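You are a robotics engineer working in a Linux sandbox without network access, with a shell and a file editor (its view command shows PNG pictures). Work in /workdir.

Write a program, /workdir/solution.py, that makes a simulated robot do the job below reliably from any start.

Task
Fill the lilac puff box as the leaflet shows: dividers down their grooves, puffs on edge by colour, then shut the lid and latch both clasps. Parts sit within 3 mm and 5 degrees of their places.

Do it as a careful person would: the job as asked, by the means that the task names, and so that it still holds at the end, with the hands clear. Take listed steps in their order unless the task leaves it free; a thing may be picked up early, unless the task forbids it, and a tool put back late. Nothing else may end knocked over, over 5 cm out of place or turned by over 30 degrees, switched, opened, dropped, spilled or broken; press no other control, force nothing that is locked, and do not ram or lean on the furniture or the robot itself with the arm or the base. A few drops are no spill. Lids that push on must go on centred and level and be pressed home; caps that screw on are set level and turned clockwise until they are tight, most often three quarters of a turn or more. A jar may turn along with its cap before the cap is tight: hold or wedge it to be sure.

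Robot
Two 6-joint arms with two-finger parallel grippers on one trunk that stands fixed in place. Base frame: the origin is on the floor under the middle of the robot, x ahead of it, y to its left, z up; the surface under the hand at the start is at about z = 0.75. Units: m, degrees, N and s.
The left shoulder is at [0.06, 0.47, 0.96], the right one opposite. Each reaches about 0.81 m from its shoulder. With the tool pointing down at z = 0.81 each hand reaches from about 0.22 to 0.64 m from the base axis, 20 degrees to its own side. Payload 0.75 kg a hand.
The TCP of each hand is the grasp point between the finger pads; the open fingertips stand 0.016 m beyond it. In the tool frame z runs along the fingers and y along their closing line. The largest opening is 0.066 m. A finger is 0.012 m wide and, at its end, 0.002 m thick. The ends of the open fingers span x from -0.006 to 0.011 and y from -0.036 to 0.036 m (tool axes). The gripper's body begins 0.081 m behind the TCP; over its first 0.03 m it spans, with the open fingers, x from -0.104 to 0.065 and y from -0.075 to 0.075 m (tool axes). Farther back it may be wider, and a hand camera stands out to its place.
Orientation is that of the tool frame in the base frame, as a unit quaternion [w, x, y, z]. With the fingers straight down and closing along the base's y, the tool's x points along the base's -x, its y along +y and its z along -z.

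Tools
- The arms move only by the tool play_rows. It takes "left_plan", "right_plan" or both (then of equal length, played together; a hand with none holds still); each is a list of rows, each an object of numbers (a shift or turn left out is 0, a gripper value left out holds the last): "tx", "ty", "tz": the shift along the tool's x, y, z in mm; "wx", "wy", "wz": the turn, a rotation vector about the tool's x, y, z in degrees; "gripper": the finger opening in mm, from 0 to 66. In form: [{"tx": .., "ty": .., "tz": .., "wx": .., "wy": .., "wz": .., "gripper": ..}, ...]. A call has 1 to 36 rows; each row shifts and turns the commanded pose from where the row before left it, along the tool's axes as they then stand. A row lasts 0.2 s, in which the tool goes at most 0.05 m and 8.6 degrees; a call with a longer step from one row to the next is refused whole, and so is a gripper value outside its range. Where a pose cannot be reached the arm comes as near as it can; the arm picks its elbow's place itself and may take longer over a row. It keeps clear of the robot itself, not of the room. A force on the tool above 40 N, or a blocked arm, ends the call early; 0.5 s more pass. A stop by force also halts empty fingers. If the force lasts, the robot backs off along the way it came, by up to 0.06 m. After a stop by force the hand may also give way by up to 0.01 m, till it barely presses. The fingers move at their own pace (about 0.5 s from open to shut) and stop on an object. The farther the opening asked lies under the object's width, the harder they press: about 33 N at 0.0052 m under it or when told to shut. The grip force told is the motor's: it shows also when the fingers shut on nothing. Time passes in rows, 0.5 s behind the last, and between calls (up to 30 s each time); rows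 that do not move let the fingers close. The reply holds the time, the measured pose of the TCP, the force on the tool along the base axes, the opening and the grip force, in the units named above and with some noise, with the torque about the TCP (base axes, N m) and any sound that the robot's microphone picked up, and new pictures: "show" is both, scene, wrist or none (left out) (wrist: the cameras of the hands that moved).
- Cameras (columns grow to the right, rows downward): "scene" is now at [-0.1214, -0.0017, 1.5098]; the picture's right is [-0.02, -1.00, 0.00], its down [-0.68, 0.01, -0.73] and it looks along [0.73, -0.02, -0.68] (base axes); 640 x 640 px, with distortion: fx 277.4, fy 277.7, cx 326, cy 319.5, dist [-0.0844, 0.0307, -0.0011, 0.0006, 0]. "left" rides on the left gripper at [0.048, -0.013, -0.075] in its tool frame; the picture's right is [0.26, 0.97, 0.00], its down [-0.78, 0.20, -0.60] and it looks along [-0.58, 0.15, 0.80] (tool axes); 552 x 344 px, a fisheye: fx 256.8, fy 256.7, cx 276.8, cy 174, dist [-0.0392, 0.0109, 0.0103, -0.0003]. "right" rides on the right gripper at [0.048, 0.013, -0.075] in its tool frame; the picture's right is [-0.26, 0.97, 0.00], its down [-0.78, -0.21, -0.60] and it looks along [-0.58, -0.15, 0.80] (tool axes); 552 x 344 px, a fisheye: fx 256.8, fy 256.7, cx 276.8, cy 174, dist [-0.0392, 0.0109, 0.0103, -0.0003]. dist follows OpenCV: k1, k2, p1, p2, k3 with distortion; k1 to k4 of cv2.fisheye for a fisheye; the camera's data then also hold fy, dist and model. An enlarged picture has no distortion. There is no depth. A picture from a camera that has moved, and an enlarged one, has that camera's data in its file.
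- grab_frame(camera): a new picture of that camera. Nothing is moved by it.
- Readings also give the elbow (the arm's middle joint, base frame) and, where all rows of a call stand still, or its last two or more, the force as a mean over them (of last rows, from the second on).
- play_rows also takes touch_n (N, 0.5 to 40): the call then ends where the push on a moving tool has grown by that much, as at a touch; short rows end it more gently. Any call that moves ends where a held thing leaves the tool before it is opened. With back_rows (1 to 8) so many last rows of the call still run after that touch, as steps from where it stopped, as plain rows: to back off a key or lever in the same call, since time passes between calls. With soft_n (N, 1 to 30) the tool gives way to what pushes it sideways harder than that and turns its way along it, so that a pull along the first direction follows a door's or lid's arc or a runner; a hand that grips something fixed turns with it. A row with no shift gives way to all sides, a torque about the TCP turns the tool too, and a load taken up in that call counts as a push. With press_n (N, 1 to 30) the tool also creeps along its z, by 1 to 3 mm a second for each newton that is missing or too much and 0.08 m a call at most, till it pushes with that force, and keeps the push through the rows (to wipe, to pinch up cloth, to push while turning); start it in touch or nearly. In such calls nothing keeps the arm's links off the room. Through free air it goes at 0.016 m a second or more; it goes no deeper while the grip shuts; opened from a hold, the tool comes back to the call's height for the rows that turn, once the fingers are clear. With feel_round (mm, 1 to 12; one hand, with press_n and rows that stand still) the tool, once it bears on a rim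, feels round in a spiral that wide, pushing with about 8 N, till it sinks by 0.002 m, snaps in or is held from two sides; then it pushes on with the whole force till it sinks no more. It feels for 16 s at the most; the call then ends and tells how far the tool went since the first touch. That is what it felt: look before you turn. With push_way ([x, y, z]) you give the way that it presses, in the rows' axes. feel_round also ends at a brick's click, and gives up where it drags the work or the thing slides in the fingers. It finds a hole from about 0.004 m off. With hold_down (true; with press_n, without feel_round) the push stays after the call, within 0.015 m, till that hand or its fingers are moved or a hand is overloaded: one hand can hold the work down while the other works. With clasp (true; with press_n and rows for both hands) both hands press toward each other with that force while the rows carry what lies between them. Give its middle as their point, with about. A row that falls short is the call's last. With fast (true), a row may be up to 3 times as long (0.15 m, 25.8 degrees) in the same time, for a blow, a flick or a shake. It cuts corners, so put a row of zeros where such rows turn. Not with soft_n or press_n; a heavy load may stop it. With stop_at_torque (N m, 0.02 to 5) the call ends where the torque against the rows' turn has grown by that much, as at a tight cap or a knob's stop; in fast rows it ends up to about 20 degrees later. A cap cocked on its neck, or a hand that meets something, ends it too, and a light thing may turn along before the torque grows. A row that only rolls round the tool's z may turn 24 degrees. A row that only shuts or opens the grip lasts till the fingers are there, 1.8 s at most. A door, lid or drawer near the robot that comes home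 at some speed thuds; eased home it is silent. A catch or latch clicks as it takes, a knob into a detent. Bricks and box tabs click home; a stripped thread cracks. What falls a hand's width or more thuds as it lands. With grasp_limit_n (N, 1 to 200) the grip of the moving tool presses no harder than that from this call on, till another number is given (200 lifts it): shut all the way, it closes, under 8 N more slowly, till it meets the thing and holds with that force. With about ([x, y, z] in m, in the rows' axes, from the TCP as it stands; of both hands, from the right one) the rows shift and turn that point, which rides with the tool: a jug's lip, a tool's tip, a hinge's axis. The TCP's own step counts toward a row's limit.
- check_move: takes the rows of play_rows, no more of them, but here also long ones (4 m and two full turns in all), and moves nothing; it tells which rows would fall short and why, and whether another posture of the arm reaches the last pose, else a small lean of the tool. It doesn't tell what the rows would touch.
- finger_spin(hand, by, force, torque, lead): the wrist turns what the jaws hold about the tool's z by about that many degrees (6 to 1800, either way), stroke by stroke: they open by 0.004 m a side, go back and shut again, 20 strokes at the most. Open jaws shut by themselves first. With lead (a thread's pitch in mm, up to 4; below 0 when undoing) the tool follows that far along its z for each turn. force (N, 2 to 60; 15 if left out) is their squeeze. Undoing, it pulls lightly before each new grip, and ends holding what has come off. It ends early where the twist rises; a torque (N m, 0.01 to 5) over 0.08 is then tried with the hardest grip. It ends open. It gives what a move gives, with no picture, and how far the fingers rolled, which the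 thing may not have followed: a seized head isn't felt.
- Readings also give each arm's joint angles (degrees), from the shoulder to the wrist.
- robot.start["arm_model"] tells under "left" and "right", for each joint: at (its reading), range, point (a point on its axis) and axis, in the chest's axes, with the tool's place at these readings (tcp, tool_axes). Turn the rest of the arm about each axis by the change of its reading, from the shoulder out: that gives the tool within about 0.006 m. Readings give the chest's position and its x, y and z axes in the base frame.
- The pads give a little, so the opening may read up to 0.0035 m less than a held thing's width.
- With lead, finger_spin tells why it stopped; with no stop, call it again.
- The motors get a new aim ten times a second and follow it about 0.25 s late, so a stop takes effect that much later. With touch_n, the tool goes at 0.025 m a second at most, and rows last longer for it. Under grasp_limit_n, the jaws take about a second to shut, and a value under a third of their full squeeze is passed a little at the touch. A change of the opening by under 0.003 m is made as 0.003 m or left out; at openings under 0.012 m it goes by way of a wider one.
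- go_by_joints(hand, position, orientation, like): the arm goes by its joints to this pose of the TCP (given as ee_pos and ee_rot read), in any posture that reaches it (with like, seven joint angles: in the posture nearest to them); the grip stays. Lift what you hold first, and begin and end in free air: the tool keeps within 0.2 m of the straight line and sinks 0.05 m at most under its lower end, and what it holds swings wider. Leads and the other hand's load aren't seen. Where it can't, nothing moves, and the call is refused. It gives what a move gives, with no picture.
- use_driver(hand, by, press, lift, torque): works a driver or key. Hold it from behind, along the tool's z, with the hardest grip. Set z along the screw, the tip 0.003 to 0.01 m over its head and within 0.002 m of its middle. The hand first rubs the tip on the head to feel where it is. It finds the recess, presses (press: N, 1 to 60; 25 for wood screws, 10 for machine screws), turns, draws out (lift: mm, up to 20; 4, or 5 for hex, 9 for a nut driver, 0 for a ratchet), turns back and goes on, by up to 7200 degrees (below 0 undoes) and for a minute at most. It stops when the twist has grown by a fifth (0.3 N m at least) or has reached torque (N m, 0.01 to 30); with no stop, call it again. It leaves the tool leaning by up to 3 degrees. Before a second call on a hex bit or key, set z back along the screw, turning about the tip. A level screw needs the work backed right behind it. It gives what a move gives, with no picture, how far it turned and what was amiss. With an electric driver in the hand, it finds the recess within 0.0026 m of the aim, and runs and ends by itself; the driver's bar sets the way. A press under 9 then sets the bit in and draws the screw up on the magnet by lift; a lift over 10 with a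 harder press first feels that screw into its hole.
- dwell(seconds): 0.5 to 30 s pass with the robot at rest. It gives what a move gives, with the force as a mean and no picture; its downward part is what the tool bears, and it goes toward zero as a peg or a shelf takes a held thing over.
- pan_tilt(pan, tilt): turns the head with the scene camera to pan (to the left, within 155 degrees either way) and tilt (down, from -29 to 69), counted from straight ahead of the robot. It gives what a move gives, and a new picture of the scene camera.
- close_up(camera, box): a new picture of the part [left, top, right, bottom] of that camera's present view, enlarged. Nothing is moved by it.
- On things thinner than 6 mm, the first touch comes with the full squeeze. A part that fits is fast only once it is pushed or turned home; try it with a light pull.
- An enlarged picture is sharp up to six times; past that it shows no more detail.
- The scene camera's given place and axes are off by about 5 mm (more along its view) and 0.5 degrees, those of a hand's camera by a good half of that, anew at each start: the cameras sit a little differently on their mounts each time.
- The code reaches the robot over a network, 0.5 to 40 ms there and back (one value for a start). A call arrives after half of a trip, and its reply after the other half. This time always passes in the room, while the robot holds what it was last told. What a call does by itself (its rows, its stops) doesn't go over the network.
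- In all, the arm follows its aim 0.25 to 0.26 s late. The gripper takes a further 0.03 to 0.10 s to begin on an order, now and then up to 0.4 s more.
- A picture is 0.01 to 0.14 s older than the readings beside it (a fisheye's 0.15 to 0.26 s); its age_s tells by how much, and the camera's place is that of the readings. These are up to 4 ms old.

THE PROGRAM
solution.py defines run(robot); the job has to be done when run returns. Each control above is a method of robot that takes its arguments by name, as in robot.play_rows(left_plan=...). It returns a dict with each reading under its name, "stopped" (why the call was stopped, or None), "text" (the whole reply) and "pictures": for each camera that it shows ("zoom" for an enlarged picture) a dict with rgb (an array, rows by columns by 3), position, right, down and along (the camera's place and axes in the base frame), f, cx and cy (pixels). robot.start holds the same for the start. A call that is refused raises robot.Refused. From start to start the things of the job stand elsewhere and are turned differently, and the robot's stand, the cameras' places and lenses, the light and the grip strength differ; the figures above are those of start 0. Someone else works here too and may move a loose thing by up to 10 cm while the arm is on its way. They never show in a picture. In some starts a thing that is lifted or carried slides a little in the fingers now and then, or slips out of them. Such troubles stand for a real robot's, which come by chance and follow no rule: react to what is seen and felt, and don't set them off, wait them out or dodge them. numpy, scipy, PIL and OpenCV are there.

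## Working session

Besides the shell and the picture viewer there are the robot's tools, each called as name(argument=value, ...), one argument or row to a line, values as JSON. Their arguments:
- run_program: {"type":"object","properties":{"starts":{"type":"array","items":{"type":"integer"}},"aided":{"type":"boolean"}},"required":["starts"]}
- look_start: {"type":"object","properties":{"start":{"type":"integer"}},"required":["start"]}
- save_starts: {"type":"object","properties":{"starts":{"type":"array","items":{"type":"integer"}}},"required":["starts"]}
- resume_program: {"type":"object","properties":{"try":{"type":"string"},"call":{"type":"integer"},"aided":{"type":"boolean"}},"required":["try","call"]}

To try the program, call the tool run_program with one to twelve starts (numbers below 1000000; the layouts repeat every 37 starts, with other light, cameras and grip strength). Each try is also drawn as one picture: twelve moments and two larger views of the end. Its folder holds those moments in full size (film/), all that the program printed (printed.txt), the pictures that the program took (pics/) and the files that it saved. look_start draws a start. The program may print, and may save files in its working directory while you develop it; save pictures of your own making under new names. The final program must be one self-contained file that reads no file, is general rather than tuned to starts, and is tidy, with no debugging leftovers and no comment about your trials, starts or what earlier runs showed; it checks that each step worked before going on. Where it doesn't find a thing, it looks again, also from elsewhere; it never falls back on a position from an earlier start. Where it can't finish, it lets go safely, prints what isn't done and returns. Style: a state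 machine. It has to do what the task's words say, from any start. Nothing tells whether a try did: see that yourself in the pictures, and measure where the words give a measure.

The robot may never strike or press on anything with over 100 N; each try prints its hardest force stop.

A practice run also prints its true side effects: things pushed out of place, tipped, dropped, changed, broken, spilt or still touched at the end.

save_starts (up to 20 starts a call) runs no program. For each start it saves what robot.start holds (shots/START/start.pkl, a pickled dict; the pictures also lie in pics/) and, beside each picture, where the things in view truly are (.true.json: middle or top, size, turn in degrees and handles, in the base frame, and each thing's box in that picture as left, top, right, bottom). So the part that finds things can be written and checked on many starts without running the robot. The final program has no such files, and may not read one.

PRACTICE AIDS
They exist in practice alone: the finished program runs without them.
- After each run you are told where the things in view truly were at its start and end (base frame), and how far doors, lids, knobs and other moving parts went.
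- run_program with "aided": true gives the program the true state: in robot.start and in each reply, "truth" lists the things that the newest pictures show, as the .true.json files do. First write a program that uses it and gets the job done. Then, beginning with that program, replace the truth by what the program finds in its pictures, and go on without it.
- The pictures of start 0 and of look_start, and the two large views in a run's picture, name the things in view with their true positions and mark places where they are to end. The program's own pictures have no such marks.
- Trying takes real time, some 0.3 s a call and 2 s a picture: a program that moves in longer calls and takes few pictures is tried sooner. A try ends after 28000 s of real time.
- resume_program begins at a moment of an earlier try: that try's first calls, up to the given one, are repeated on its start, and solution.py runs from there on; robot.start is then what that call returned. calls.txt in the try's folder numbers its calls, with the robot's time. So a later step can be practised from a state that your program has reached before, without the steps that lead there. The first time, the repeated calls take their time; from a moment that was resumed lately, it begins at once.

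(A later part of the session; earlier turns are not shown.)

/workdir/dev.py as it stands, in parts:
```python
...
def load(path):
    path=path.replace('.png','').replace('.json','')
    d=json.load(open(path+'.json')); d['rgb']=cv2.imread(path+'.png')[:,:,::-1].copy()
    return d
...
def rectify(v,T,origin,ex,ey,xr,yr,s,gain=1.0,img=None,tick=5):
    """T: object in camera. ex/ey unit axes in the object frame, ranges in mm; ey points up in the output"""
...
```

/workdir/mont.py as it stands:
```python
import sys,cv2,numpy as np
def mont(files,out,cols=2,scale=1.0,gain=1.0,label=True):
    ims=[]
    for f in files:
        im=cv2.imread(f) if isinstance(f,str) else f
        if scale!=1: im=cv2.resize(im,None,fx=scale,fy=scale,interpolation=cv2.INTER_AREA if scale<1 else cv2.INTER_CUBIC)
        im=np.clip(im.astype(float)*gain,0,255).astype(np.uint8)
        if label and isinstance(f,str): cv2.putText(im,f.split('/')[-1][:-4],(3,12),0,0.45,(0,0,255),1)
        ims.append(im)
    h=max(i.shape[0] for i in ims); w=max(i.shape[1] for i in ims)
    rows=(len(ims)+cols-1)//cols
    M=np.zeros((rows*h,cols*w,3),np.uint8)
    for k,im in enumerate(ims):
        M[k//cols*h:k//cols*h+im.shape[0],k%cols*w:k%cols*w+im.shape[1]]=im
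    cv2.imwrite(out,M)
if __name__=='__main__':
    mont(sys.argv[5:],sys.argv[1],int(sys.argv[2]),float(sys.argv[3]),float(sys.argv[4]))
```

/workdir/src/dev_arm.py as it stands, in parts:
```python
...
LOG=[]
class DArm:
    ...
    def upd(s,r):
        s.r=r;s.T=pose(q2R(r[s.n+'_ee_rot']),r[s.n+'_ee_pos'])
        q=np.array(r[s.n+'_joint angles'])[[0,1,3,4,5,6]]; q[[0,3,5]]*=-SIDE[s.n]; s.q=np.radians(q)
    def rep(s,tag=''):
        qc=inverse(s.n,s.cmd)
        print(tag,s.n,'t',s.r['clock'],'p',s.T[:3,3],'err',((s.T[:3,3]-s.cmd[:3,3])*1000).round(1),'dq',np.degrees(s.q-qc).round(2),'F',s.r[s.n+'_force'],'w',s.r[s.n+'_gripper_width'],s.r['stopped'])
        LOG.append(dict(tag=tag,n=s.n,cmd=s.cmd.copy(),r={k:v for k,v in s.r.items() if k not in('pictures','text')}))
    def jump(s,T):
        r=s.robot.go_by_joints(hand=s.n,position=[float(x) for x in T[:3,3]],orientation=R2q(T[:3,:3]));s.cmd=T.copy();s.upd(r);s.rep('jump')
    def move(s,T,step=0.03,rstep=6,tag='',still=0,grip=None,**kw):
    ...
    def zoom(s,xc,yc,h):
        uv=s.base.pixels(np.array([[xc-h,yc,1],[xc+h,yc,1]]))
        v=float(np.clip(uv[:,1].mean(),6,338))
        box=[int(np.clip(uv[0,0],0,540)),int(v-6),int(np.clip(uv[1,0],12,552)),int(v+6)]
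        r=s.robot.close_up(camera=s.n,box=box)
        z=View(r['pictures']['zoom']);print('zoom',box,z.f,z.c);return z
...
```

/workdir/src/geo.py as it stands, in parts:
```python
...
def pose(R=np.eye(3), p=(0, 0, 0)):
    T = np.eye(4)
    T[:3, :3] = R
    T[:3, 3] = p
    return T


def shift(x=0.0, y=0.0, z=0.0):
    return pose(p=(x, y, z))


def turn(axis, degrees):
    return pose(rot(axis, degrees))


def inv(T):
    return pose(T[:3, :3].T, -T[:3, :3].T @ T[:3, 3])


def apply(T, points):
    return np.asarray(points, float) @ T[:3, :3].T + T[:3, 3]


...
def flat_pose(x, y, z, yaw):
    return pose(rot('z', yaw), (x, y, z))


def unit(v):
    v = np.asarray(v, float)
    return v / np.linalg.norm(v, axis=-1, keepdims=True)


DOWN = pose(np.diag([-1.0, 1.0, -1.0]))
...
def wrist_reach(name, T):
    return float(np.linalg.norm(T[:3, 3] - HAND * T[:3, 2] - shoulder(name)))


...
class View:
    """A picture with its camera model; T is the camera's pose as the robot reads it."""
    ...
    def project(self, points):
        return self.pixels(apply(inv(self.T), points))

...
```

View /workdir/v/a.png

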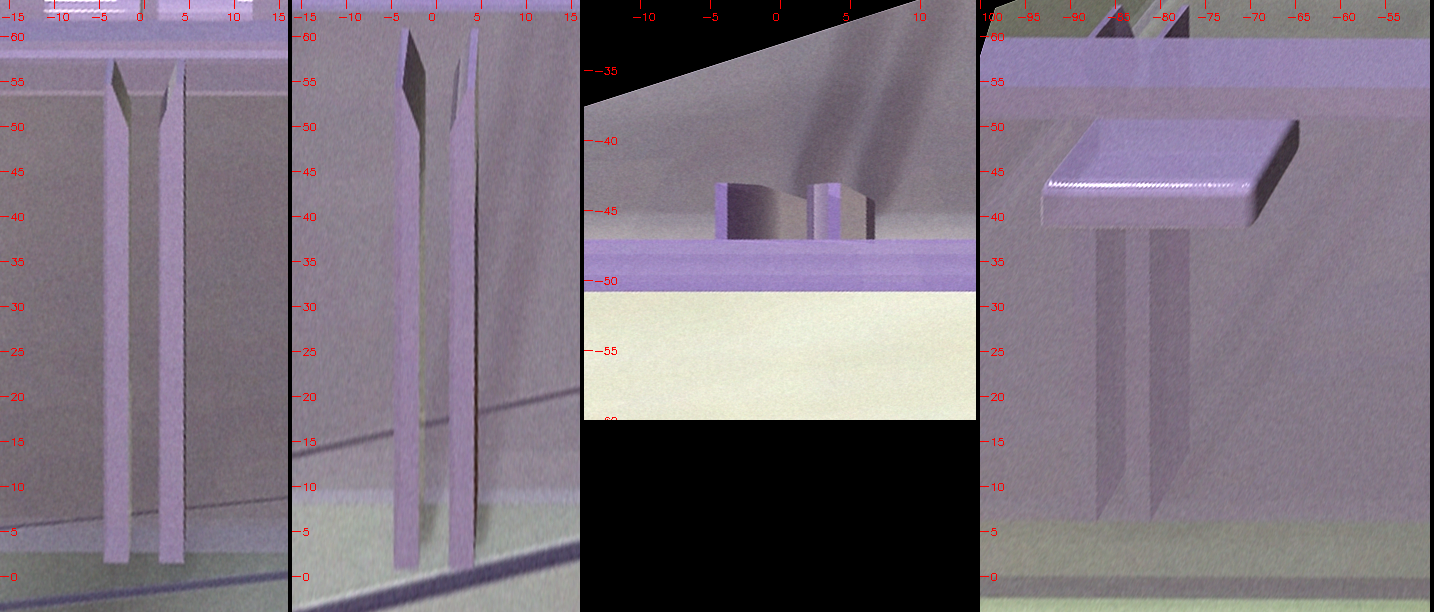

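```bash
cd /workdir
cat >> src/dev_arm.py <<'EOF'
def scene_zoom(robot,P,half,base=[None]):
    if base[0] is None: base[0]=View(robot.grab_frame(camera='scene')['pictures']['scene'])
    v=base[0];uv=v.project(np.array(P));h=half*v.f[0]/apply(inv(v.T),P)[2]
    return View(robot.close_up(camera='scene',box=[int(max(0,uv[0]-h)),int(max(0,uv[1]-h)),int(min(640,uv[0]+h)),int(min(640,uv[1]+h))])['pictures']['zoom'])
def frame(z,y):
    z=unit(z);y=unit(np.array(y)-np.dot(y,z)*z);return pose(np.column_stack([np.cross(y,z),y,z]))
EOF
cat > src/x1.py <<'EOF'

def run(robot):
    L=DArm(robot,'left');R=DArm(robot,'right')
    R.jump(shift(0.25,-0.45,1.0)@DOWN)
    P=np.array([0.25,0.0,1.15]);cam=robot.start['pictures']['scene']['position'];ray=unit(P-cam)
    L.jump(shift(*P)@frame([0,-1,0],np.cross(ray,[0,1,0])))
    L.move(L.cmd,grip=30.,still=3)
    scene_zoom(robot,P+[0,0.03,0],0.09)
    L.move(shift(*P)@frame([0,-1,0],ray),still=2)
    scene_zoom(robot,P+[0,0.03,0],0.09)
    L.move(L.cmd,grip=66.,still=3)
    L.jump(shift(0.3,0.25,1.0)@DOWN)
    K=flat_pose(0.2986,0.331,0.75,-5)
    for (x,y,z,tilt,yaw) in [(0,0,0.18,0,0),(-0.06,0.0,0.13,-20,0),(0.02,0.11,0.13,0,-70),(0,0,0.10,0,0)]:
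        L.move(K@shift(x,y,z)@turn('z',yaw)@turn('y',tilt)@DOWN,still=2);L.zoom(0,-0.35,0.9)
    B=flat_pose(0.3865,0.049,0.75,-5)
    L.move(K@shift(0,0,0.16)@DOWN)
    L.move(B@shift(0,0.05,0.16)@DOWN)
    for d in ([0,0,0],[0,0,-0.02],[0.003,0,0],[0,0.003,0],[-0.006,0,0],[0,-0.006,0]):
        L.move(shift(*d)@L.cmd,tag='step')
        for i in range(5): L.upd(robot.dwell(seconds=0.5));L.rep('dw')
    for d in ([0.006,0,0],[0,0.006,0],[0,0,-0.01],[-0.006,0,0]):
        L.move(shift(*d)@L.cmd,tag='slow',step=0.001)
        for i in range(3): L.upd(robot.dwell(seconds=0.5));L.rep('dw')
    L.jump(shift(0.25,0.45,1.0)@DOWN)
    Y=flat_pose(0.404,-0.263,0.75,18)
    for (x,y,z,tilt,yaw) in [(0,0,0.22,0,0),(-0.12,0.0,0.15,-20,0),(0.0,-0.1,0.13,0,70),(0,0.026,0.10,0,0)]:
        R.move(Y@shift(x,y,z)@turn('z',yaw)@turn('y',tilt)@DOWN,still=2);R.zoom(0,-0.35,0.9)
    R.zoom(0,-0.3,0.3)
    R.move(Y@shift(0,0,0.16)@DOWN)
    R.move(B@shift(0,-0.09,0.13)@turn('y',-10)@DOWN,still=2);R.zoom(0,-0.35,1.0)
    pickle.dump(LOG,open('log.pkl','wb'))
EOF
cat src/geo.py src/dev_arm.py src/x1.py > solution.py
```

```text
(no output)
```

run_program(
  starts=[0],
)

```text
start 0: the program ran to its end; ended at 101 s after 84 calls; force stops 0; side effects: none; picture: runs/006_start0/film.png
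truly, at the start (base frame, m): lilac puff box middle [0.388, 0.049, 0.779], turned -95.0 degrees; divider middle [0.305, 0.407, 0.785], turned -95.0 degrees; divider middle [0.302, 0.369, 0.785], turned -95.0 degrees; divider middle [0.299, 0.331, 0.785], turned -95.0 degrees; divider middle [0.295, 0.293, 0.785], turned -95.0 degrees; divider middle [0.292, 0.255, 0.785], turned -95.0 degrees; brown cushion puff middle [0.38, -0.189, 0.785], turned 18.0 degrees; brown cushion puff middle [0.504, -0.313, 0.785], turned 18.0 degrees; purple cushion puff middle [0.336, -0.312, 0.785], turned 18.0 degrees; purple cushion puff middle [0.473, -0.214, 0.785], turned 18.0 degrees; pink cushion puff middle [0.428, -0.338, 0.785], turned 18.0 degrees; pink cushion puff middle [0.304, -0.213, 0.785], turned 18.0 degrees; yellow cushion puff middle [0.396, -0.238, 0.785], turned 18.0 degrees; yellow cushion puff middle [0.488, -0.264, 0.785], turned 18.0 degrees; green cushion puff middle [0.32, -0.263, 0.785], turned 18.0 degrees; green cushion puff middle [0.412, -0.288, 0.785], turned 18.0 degrees
truly, at the end (base frame, m): lilac puff box middle [0.388, 0.049, 0.779], turned -95.0 degrees; divider middle [0.305, 0.407, 0.785], turned -95.0 degrees; divider middle [0.302, 0.369, 0.785], turned -95.0 degrees; divider middle [0.299, 0.331, 0.785], turned -95.0 degrees; divider middle [0.295, 0.293, 0.785], turned -95.0 degrees; divider middle [0.292, 0.255, 0.785], turned -95.0 degrees; brown cushion puff middle [0.38, -0.189, 0.785], turned 18.0 degrees; brown cushion puff middle [0.504, -0.313, 0.785], turned 18.0 degrees; purple cushion puff middle [0.336, -0.312, 0.785], turned 18.0 degrees; purple cushion puff middle [0.473, -0.214, 0.785], turned 18.0 degrees; pink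 cushion puff middle [0.428, -0.338, 0.785], turned 18.0 degrees; pink cushion puff middle [0.304, -0.213, 0.785], turned 18.0 degrees; yellow cushion puff middle [0.396, -0.238, 0.785], turned 18.0 degrees; yellow cushion puff middle [0.488, -0.264, 0.785], turned 18.0 degrees; green cushion puff middle [0.32, -0.263, 0.785], turned 18.0 degrees; green cushion puff middle [0.412, -0.288, 0.785], turned 18.0 degrees
 73.5 p [0.3903 0.1026 0.8785] err [ -3.6   0.8 -11.5] dq [-0.2   1.14  0.23 -0.    0.13 -0.1 ] F [3.4, -5.4, -0.1] w 0.066 None
slow left t 76.2 p [0.3913 0.1024 0.8742] err [-2.6  0.6 -5.8] dq [-0.2   0.48  0.27 -0.    0.05 -0.1 ] F [1.2, -1.4, 2.3] w 0.066 None
dw left t 77.2 p [0.3912 0.1025 0.874 ] err [-2.7  0.7 -6. ] dq [-0.2   0.58  0.27 -0.    0.05 -0.1 ] F [1.5, -1.9, 2.9] w 0.066 None
dw left t 78.2 p [0.3912 0.1026 0.8738] err [-2.7  0.8 -6.2] dq [-0.2   0.58  0.27 -0.    0.05 -0.1 ] F [1.8, -0.6, 2.1] w 0.066 None
dw left t 79.2 p [0.3908 0.1027 0.8737] err [-3.1  0.9 -6.3] dq [-0.2   0.58  0.27 -0.    0.05 -0.1 ] F [0.0, -1.4, 1.2] w 0.066 None
slow left t 81.2 p [0.3872 0.1056 0.8675] err [ -0.7   3.8 -12.5] dq [ 0.22  1.36  0.21 -0.    0.04  0.22] F [6.0, -5.4, -0.6] w 0.066 None
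dw left t 82.2 p [0.3871 0.1056 0.8675] err [ -0.8   3.8 -12.5] dq [ 0.22  1.36  0.31 -0.   -0.06  0.22] F [5.9, -5.6, -0.3] w 0.066 None
dw left t 83.2 p [0.387  0.1057 0.8675] err [ -0.9   3.9 -12.5] dq [ 0.22  1.26  0.31 -0.   -0.06  0.22] F [5.9, -4.9, -0.4] w 0.066 None
dw left t 84.2 p [0.3868 0.1057 0.8675] err [ -1.1   3.9 -12.5] dq [ 0.22  1.26  0.31 -0.   -0.06  0.22] F [4.9, -4.9, 0.1] w 0.066 None
jump left t 86.2 p [0.2505 0.4483 0.9976] err [ 0.5 -1.7 -2.4] dq [-0.59  0.74  0.07  0.1  -0.11 -0.39] F [4.4, -2.6, 0.9] w 0.066 None
 right t 88.9 p [ 0.4    -0.2689  0.9624] err [-4.  -5.9 -7.6] dq [-0.44  0.14  1.45  0.2  -0.09  0.16] F [-7.0, -4.1, -2.3] w 0.066 None
zoom [96, 97, 457, 109] [304.7 304.7] [276.6 374.3]
 right t 90.8 p [ 0.2896 -0.3027  0.8965] err [-0.3 -2.6 -3.5] dq [-0.57  0.74 -0.3   0.88  0.67 -1.19] F [6.8, 4.1, -0.1] w 0.066 None
zoom [96, 97, 457, 109] [304.7 304.7] [276.6 374.3]
 right t 94.4 p [ 0.4287 -0.3587  0.8735] err [-6.2 -0.6 -6.5] dq [ 0.18  0.47  0.73 -0.1   0.2   0.08] F [-7.7, -1.9, 0.4] w 0.066 None
zoom [96, 97, 457, 109] [304.7 304.7] [276.6 374.3]
 right t 97.7 p [ 0.3912 -0.2439  0.8434] err [-4.8 -5.6 -6.6] dq [-0.3   0.35  0.99  0.1   0.06 -0.7 ] F [-6.2, -5.1, 1.1] w 0.066 None
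zoom [96, 97, 457, 109] [304.7 304.7] [276.6 374.3]
zoom [204, 95, 349, 107] [912.9 912.9] [277.  548.5]
 right t 98.9 p [ 0.3978 -0.2667  0.8938] err [ -6.2  -3.7 -16.2] dq [-0.04  1.62  1.1   0.1  -0.22 -0.34] F [-0.6, 0.3, -5.6] w 0.066 None
 right t 101.4 p [ 0.374  -0.0461  0.8674] err [ -4.7  -5.4 -12.6] dq [ 0.11  0.35  1.85  0.13 -0.69 -0.43] F [-6.0, -10.4, 0.8] w 0.066 None
zoom [83, 100, 470, 112] [274.7 274.7] [276.6 362.5]
```

```bash
cd /workdir; grep -E '^(step|dw|slow)' runs/006_start0/printed.txt | sed 's/left t.*err/err/; s/w 0.066 None//' | head -46; P=runs/006_start0/pics; python3 mont.py v/a.png 4 0.75 1.4 $(ls $P/*zoom.png)
```

```text
step err [-2.3  2.6 -9. ] dq [-0.01  0.66  0.67 -0.   -0.03  0.09] F [-5.9, 7.6, -0.8] 
dw err [-2.3  2.4 -8.9] dq [-0.01  0.66  0.57 -0.   -0.03  0.09] F [-6.1, 8.0, -1.1] 
dw err [-2.2  2.3 -8.9] dq [-0.01  0.66  0.57 -0.   -0.03  0.09] F [-6.0, 7.3, 0.2] 
dw err [-2.2  2.2 -8.9] dq [-0.01  0.66  0.57 -0.   -0.03  0.09] F [-5.6, 6.9, -0.2] 
dw err [-2.2  2.1 -8.8] dq [-0.01  0.76  0.57 -0.   -0.03  0.09] F [-6.5, 6.9, -1.1] 
dw err [-2.1  2.1 -8.9] dq [-0.01  0.76  0.47 -0.   -0.03  0.09] F [-5.6, 6.7, -0.5] 
step err [-1.1  0.9 -5.5] dq [-0.01  0.59  0.11 -0.   -0.   -0.01] F [0.9, -0.5, 3.1] 
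dw err [-1.2  0.8 -6.3] dq [-0.01  0.69  0.11 -0.   -0.1  -0.01] F [-0.6, 1.1, 2.5] 
dw err [-1.3  0.9 -6.5] dq [-0.01  0.69  0.11 -0.   -0.1  -0.01] F [-1.5, 1.8, 2.1] 
dw err [-1.4  0.9 -6.7] dq [-0.01  0.69  0.21 -0.   -0.1  -0.01] F [0.1, 1.5, 2.4] 
dw err [-1.5  0.9 -6.8] dq [-0.01  0.69  0.21 -0.   -0.1  -0.01] F [-0.8, 1.1, 2.4] 
dw err [-1.6  0.7 -7. ] dq [-0.11  0.69  0.21 -0.   -0.1  -0.01] F [-0.2, 1.2, 1.3] 
step err [-5.   1.3 -8.9] dq [-0.37  0.59  0.8  -0.   -0.1  -0.27] F [-7.4, 8.1, 0.2] 
dw err [-4.9  1.3 -8.9] dq [-0.37  0.59  0.8  -0.   -0.1  -0.27] F [-5.6, 5.9, 0.3] 
dw err [-4.8  1.2 -8.9] dq [-0.37  0.59  0.8  -0.   -0.1  -0.27] F [-4.5, 5.2, 0.3] 
dw err [-4.8  1.2 -8.9] dq [-0.37  0.59  0.7  -0.   -0.1  -0.27] F [-5.2, 4.9, 0.0] 
dw err [-4.7  1.1 -8.9] dq [-0.27  0.59  0.7  -0.   -0.1  -0.27] F [-4.5, 6.0, 0.6] 
dw err [-4.6  1.1 -8.9] dq [-0.27  0.59  0.7  -0.   -0.1  -0.27] F [-4.4, 4.6, 1.2] 
step err [-4.6 -1.8 -9.4] dq [-0.5   1.04  0.03 -0.    0.13 -0.4 ] F [2.5, -4.2, 1.8] 
dw err [-4.7 -1.4 -9.6] dq [-0.5   1.04  0.13 -0.    0.03 -0.4 ] F [2.5, -4.5, 1.6] 
dw err [-4.7 -1.3 -9.7] dq [-0.5   1.04  0.13 -0.    0.03 -0.4 ] F [2.7, -4.9, 1.2] 
dw err [-4.7 -1.2 -9.8] dq [-0.5   1.04  0.13 -0.    0.03 -0.4 ] F [1.8, -3.6, 1.1] 
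dw err [-4.7 -1.  -9.9] dq [-0.5   1.04  0.13 -0.    0.03 -0.4 ] F [2.1, -3.2, 0.9] 
dw err [ -4.7  -0.9 -10. ] dq [-0.5   1.04  0.13 -0.    0.03 -0.4 ] F [2.8, -3.6, 1.1] 
step err [ -2.4   3.  -17.3] dq [ 0.02  1.83  0.26 -0.   -0.09  0.12] F [9.1, -9.0, -2.0] 
dw err [ -2.5   3.1 -17.4] dq [ 0.02  1.83  0.36 -0.   -0.09  0.12] F [9.2, -8.1, -1.4] 
dw err [ -2.6   3.1 -17.3] dq [ 0.02  1.83  0.36 -0.   -0.09  0.12] F [7.8, -7.6, -1.7] 
dw err [ -2.7   3.2 -17.2] dq [ 0.02  1.73  0.36 -0.   -0.09  0.12] F [6.7, -7.5, -1.3] 
dw err [ -2.8   3.2 -17.1] dq [ 0.02  1.73  0.46 -0.   -0.09  0.12] F [7.1, -7.9, -2.2] 
dw err [ -2.8   3.2 -17. ] dq [ 0.02  1.73  0.46 -0.   -0.09  0.12] F [7.1, -8.0, -1.8] 
step err [ -3.1   5.9 -13.3] dq [ 0.18  0.84  1.2  -0.   -0.24  0.08] F [-3.7, 4.7, -1.4] 
dw err [ -3.1   5.7 -13. ] dq [ 0.18  0.84  1.2  -0.   -0.24  0.08] F [-4.3, 5.2, -1.0] 
dw err [ -3.1   5.5 -12.8] dq [ 0.18  0.84  1.1  -0.   -0.24  0.08] F [-2.7, 4.8, -1.5] 
dw err [ -3.    5.4 -12.6] dq [ 0.08  0.84  1.1  -0.   -0.24  0.08] F [-3.9, 5.0, -1.9] 
dw err [ -3.    5.2 -12.4] dq [ 0.08  0.84  1.1  -0.   -0.24  0.08] F [-2.9, 3.3, -1.4] 
dw err [ -3.    5.1 -12.3] dq [ 0.08  0.84  1.1  -0.   -0.24  0.08] F [-1.9, 3.0, -0.6] 
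slow err [-6.   2.7 -8.6] dq [-0.34  0.25  1.29 -0.   -0.23 -0.24] F [-7.8, 7.1, -0.1] 
dw err [-5.7  2.7 -8.6] dq [-0.34  0.25  1.19 -0.   -0.23 -0.14] F [-6.3, 7.2, 0.5] 
dw err [-5.6  2.7 -8.5] dq [-0.24  0.35  1.19 -0.   -0.23 -0.14] F [-7.3, 7.3, 0.9] 
dw err [-5.2  2.8 -8.3] dq [-0.24  0.35  1.19 -0.   -0.23 -0.14] F [-6.3, 6.5, -0.7] 
slow err [ -3.6   0.4 -11.3] dq [-0.3   1.24  0.13 -0.    0.13 -0.1 ] F [4.2, -5.6, 0.7] 
dw err [ -3.6   0.5 -11.4] dq [-0.3   1.24  0.23 -0.    0.13 -0.1 ] F [4.1, -6.6, 0.0] 
dw err [ -3.6   0.7 -11.4] dq [-0.2   1.24  0.23 -0.    0.13 -0.1 ] F [3.9, -5.1, 0.3] 
dw err [ -3.6   0.8 -11.5] dq [-0.2   1.14  0.23 -0.    0.13 -0.1 ] F [3.4, -5.4, -0.1] 
slow err [-2.6  0.6 -5.8] dq [-0.2   0.48  0.27 -0.    0.05 -0.1 ] F [1.2, -1.4, 2.3] 
dw err [-2.7  0.7 -6. ] dq [-0.2   0.58  0.27 -0.    0.05 -0.1 ] F [1.5, -1.9, 2.9] 
```

View /workdir/v/a.png

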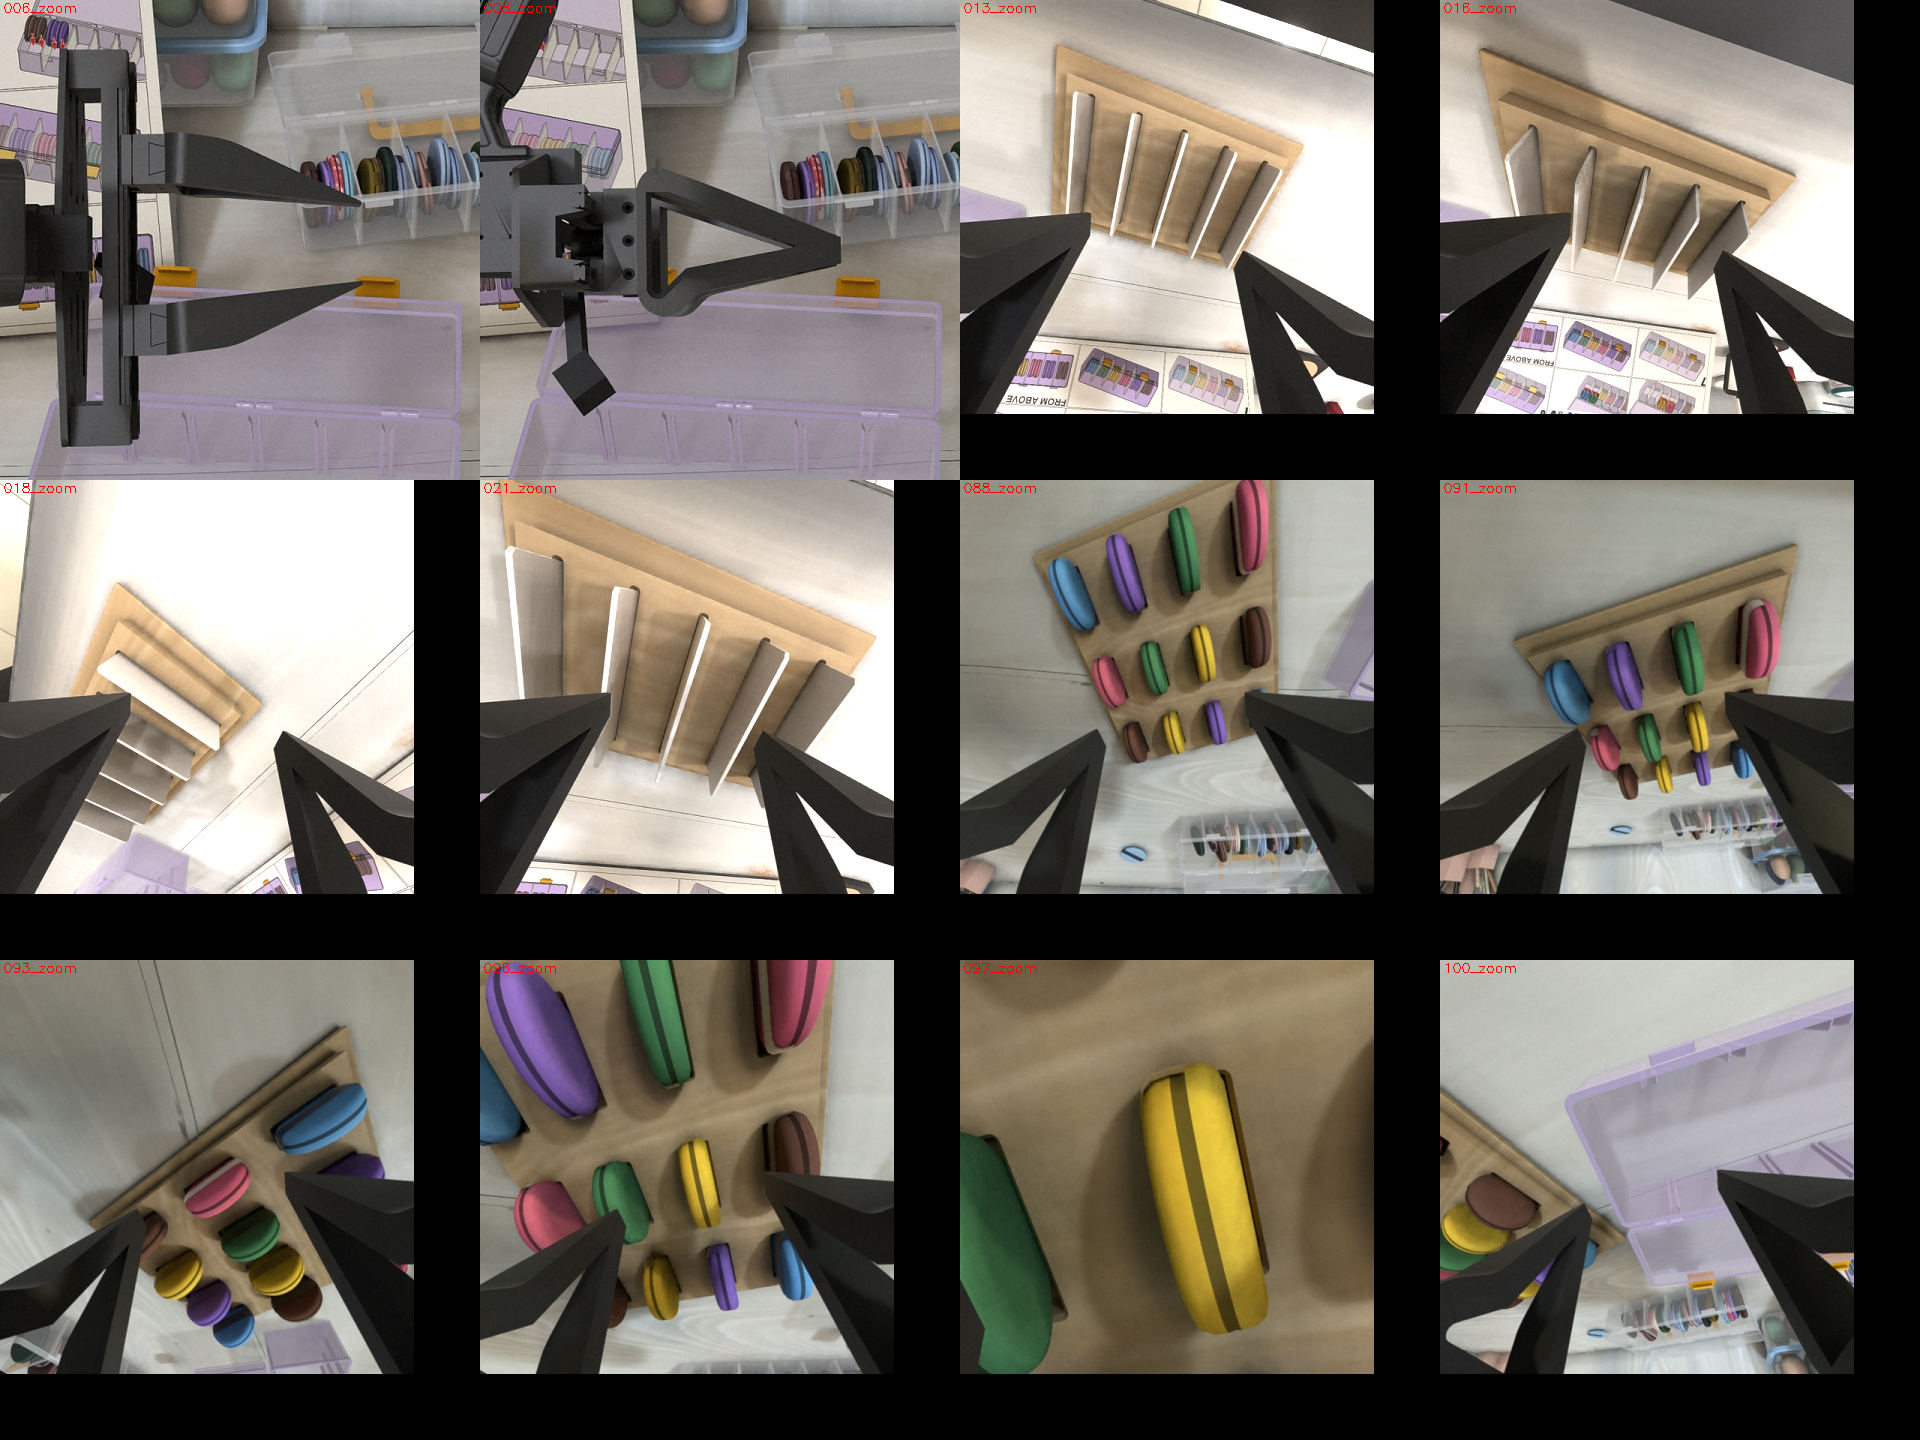

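```bash
cd /workdir
cat > reach.py <<'EOF'
from dev import *
exec(open('src/geo.py').read())
def truth(i):
    t=json.load(open(f'shots/{i}/pics/000_scene.true.json'))['things']
    b=[x for x in t if 'box' in x['name']][0];dv=[x for x in t if x['name']=='divider'];pf=[x for x in t if 'cushion' in x['name']]
    B=flat_pose(*b['centre'][:2],0.75,b['yaw']+90)@shift(-0.0015)
    K=flat_pose(*np.mean([x['centre'] for x in dv],0)[:2],0.75,dv[0]['yaw']+90)
    Y=flat_pose(*np.mean([x['centre'] for x in pf],0)[:2],0.75,pf[0]['yaw'])
    return B,K,Y
def need(n,T,lim=0.592):
    for k,t in enumerate((0,10,20,30,40)):
        if wrist_reach(n,T@turn('y',-t)@DOWN)<lim: return str(k)
    return '.'
if __name__=='__main__':
  for i in range(37):
    B,K,Y=truth(i)
    g=lambda n:''.join(need(n,B@shift(0,y,0.12)) for y in np.arange(2,-3,-1)*0.044)
    c=lambda n:''.join(need(n,B@shift(0,y,0.128)) for y in np.arange(2.5,-3,-1)*0.044)
    y=lambda n:'/'.join(''.join(need(n,Y@shift(x,y,0.13)) for y in np.arange(1.5,-2,-1)*0.052) for x in (0.097,0,-0.097))
    print('%2d'%i,'groove L',g('left'),'R',g('right'),' comp L',c('left'),'R',c('right'),' rack',''.join(need('left',K@shift(0,y,0.12)) for y in np.arange(2,-3,-1)*0.038),' tray R',y('right'),'L',y('left'))
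EOF
python3 reach.py
```

```text
 0 groove L 00001 R ..300  comp L 000012 R ..4100  rack 00000  tray R 0000/0000/0000 L ..../..../....
 1 groove L 00024 R ..421  comp L 00013. R ...310  rack 00000  tray R 0000/0000/0000 L ..../..../....
 2 groove L 00001 R ..410  comp L 000002 R ...300  rack 00000  tray R 0000/0000/0000 L ..../..../4...
 3 groove L 00012 R ..400  comp L 000013 R ...200  rack 00000  tray R 0000/0000/0000 L ..../..../....
 4 groove L 00000 R ...20  comp L 000000 R ....00  rack 00000  tray R 0000/0000/0000 L ..../..../....
 5 groove L 00002 R ....3  comp L 000013 R ....43  rack 00000  tray R 0000/0000/0000 L ..../..../....
 6 groove L 0013. R 20000  comp L 0002.. R 310000  rack 00000  tray R 0000/0000/0000 L ..../..../....
 7 groove L 0124. R 40000  comp L 0023.. R .20000  rack 00000  tray R 0000/0000/0000 L ..../..../....
 8 groove L 00002 R .4210  comp L 000004 R ..3100  rack 00000  tray R 0000/0000/0000 L ..../..../....
 9 groove L 004.. R 32100  comp L 002... R 432100  rack 00000  tray R 0000/0000/0000 L ..../..../....
10 groove L 0124. R ..300  comp L 01234. R ..4200  rack 00000  tray R 0000/0000/0000 L ..../..../....
11 groove L 00001 R .3210  comp L 00000. R .42100  rack 00000  tray R 0000/0000/0000 L ..../..../....
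12 groove L 00000 R ...42  comp L 000000 R ....31  rack 00000  tray R 1000/0000/0000 L ..../..../3...
13 groove L 00000 R .2000  comp L 000000 R .31000  rack 00000  tray R 0000/0000/0000 L ..../..../....
14 groove L 00024 R ...43  comp L 00013. R ....43  rack 00000  tray R 1000/0000/0000 L ..../..../....
15 groove L 00000 R ...10  comp L 000000 R ...300  rack 00000  tray R 0000/0000/0000 L ..../..../....
16 groove L 00001 R ...20  comp L 000002 R ...300  rack 00000  tray R 0000/0000/0000 L ..../..../....
17 groove L 00002 R ...31  comp L 000013 R ...420  rack 00000  tray R 3211/0000/0000 L ..../..../....
18 groove L 00002 R 31000  comp L 00000. R 321000  rack 00000  tray R 0000/0000/0000 L ..../..../....
19 groove L 00000 R ...40  comp L 000000 R ....20  rack 00000  tray R 0000/0000/0000 L ..../..../3...
20 groove L 00001 R ..410  comp L 000012 R ...310  rack 00000  tray R 0000/0000/0000 L ..../..../....
21 groove L 00000 R .....  comp L 000000 R .....4  rack 00000  tray R 0000/0000/0000 L ..../..../....
22 groove L 00000 R ..421  comp L 000000 R ...310  rack 00000  tray R 0000/0000/0000 L ..../4.../13..
23 groove L 00012 R ...10  comp L 000123 R ...300  rack 00000  tray R 0000/0000/0000 L ..../..../....
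24 groove L 00000 R ..320  comp L 000001 R ..4210  rack 00000  tray R 0000/0000/0000 L ..../..../4...
25 groove L 00012 R .....  comp L 000013 R ......  rack 00000  tray R 3210/0000/0000 L ..../..../2...
26 groove L 000.. R 10000  comp L 0003.. R 200000  rack 00000  tray R 0000/0000/0000 L ..../..../....
27 groove L 001.. R .4332  comp L 0004.. R ..4322  rack 00000  tray R 0000/0000/0000 L ..../..../....
28 groove L 002.. R 43211  comp L 000... R .43211  rack 00000  tray R 0000/0000/0000 L ..../..../....
29 groove L 00000 R ..432  comp L 000001 R ...432  rack 00000  tray R 0000/0000/0000 L ..../4.../14..
30 groove L 0014. R 42100  comp L 0002.. R .32000  rack 00000  tray R 0000/0000/0000 L ..../..../....
31 groove L 00001 R .....  comp L 000012 R .....4  rack 00000  tray R 3211/0000/0000 L ..../..../....
32 groove L 00000 R ....3  comp L 000000 R .....2  rack 00000  tray R 0000/0000/0000 L 4.../1.../0...
33 groove L 00001 R .....  comp L 000002 R .....4  rack 00000  tray R 3210/0000/0000 L ..../..../4...
34 groove L 00000 R ....4  comp L 000000 R .....3  rack 00000  tray R 2100/0000/0000 L ..../..../....
35 groove L 002.. R 31000  comp L 0014.. R 420000  rack 00000  tray R 0000/0000/0000 L ..../..../....
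36 groove L 00000 R ...31  comp L 000001 R ...420  rack 00000  tray R 0000/0000/0000 L ..../3.../1...
```

```bash
cd /workdir
python3 -c "
from dev import *
exec(open('src/geo.py').read())
from mont import mont
fs,Ts,G=pickle.load(open('v/boxfit.pkl','rb'))
B=flat_pose(0.3865,0.049,0.75,-5);K=flat_pose(0.2986,0.331,0.75,-5);Y=flat_pose(0.4041,-0.2632,0.75,18)
C=Ts[0]@inv(B)
g=lambda n:View(load('runs/003_start0/pics/%03d_zoom'%n))
o=[rectify(g(10),C@K,[0,0,z],[0,-1,0],[1,0,0],(-130,130),(-100,100),2.5,1.3,tick=20) for z in (6,22)]
o+=[rectify(g(11),C@Y,[0,0,z],[0,-1,0],[1,0,0],(-130,130),(-170,170),2.5,1.3,tick=20) for z in (6,22)]
cv2.imwrite('v/a.png',np.vstack([np.hstack(o[:2]),np.hstack(o[2:])]))
t=json.load(open('shots/0/pics/000_scene.true.json'))['things']
for x in t[6:]: print(x['name'],(apply(inv(Y),x['centre'])*1000).round(1))
"
```

```text
brown cushion puff [ 0. 78. 35.]
brown cushion puff [ 79.6 -78.2  35. ]
purple cushion puff [-79.8 -25.4  35. ]
purple cushion puff [80.7 25.5 35. ]
pink cushion puff [ -0.4 -78.5  35. ]
pink cushion puff [-79.7  78.7  35. ]
yellow cushion puff [ 0.1 26.5 35. ]
yellow cushion puff [ 79.5 -26.7  35. ]
green cushion puff [-79.9  26.2  35. ]
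green cushion puff [ -0.2 -26.   35. ]
```

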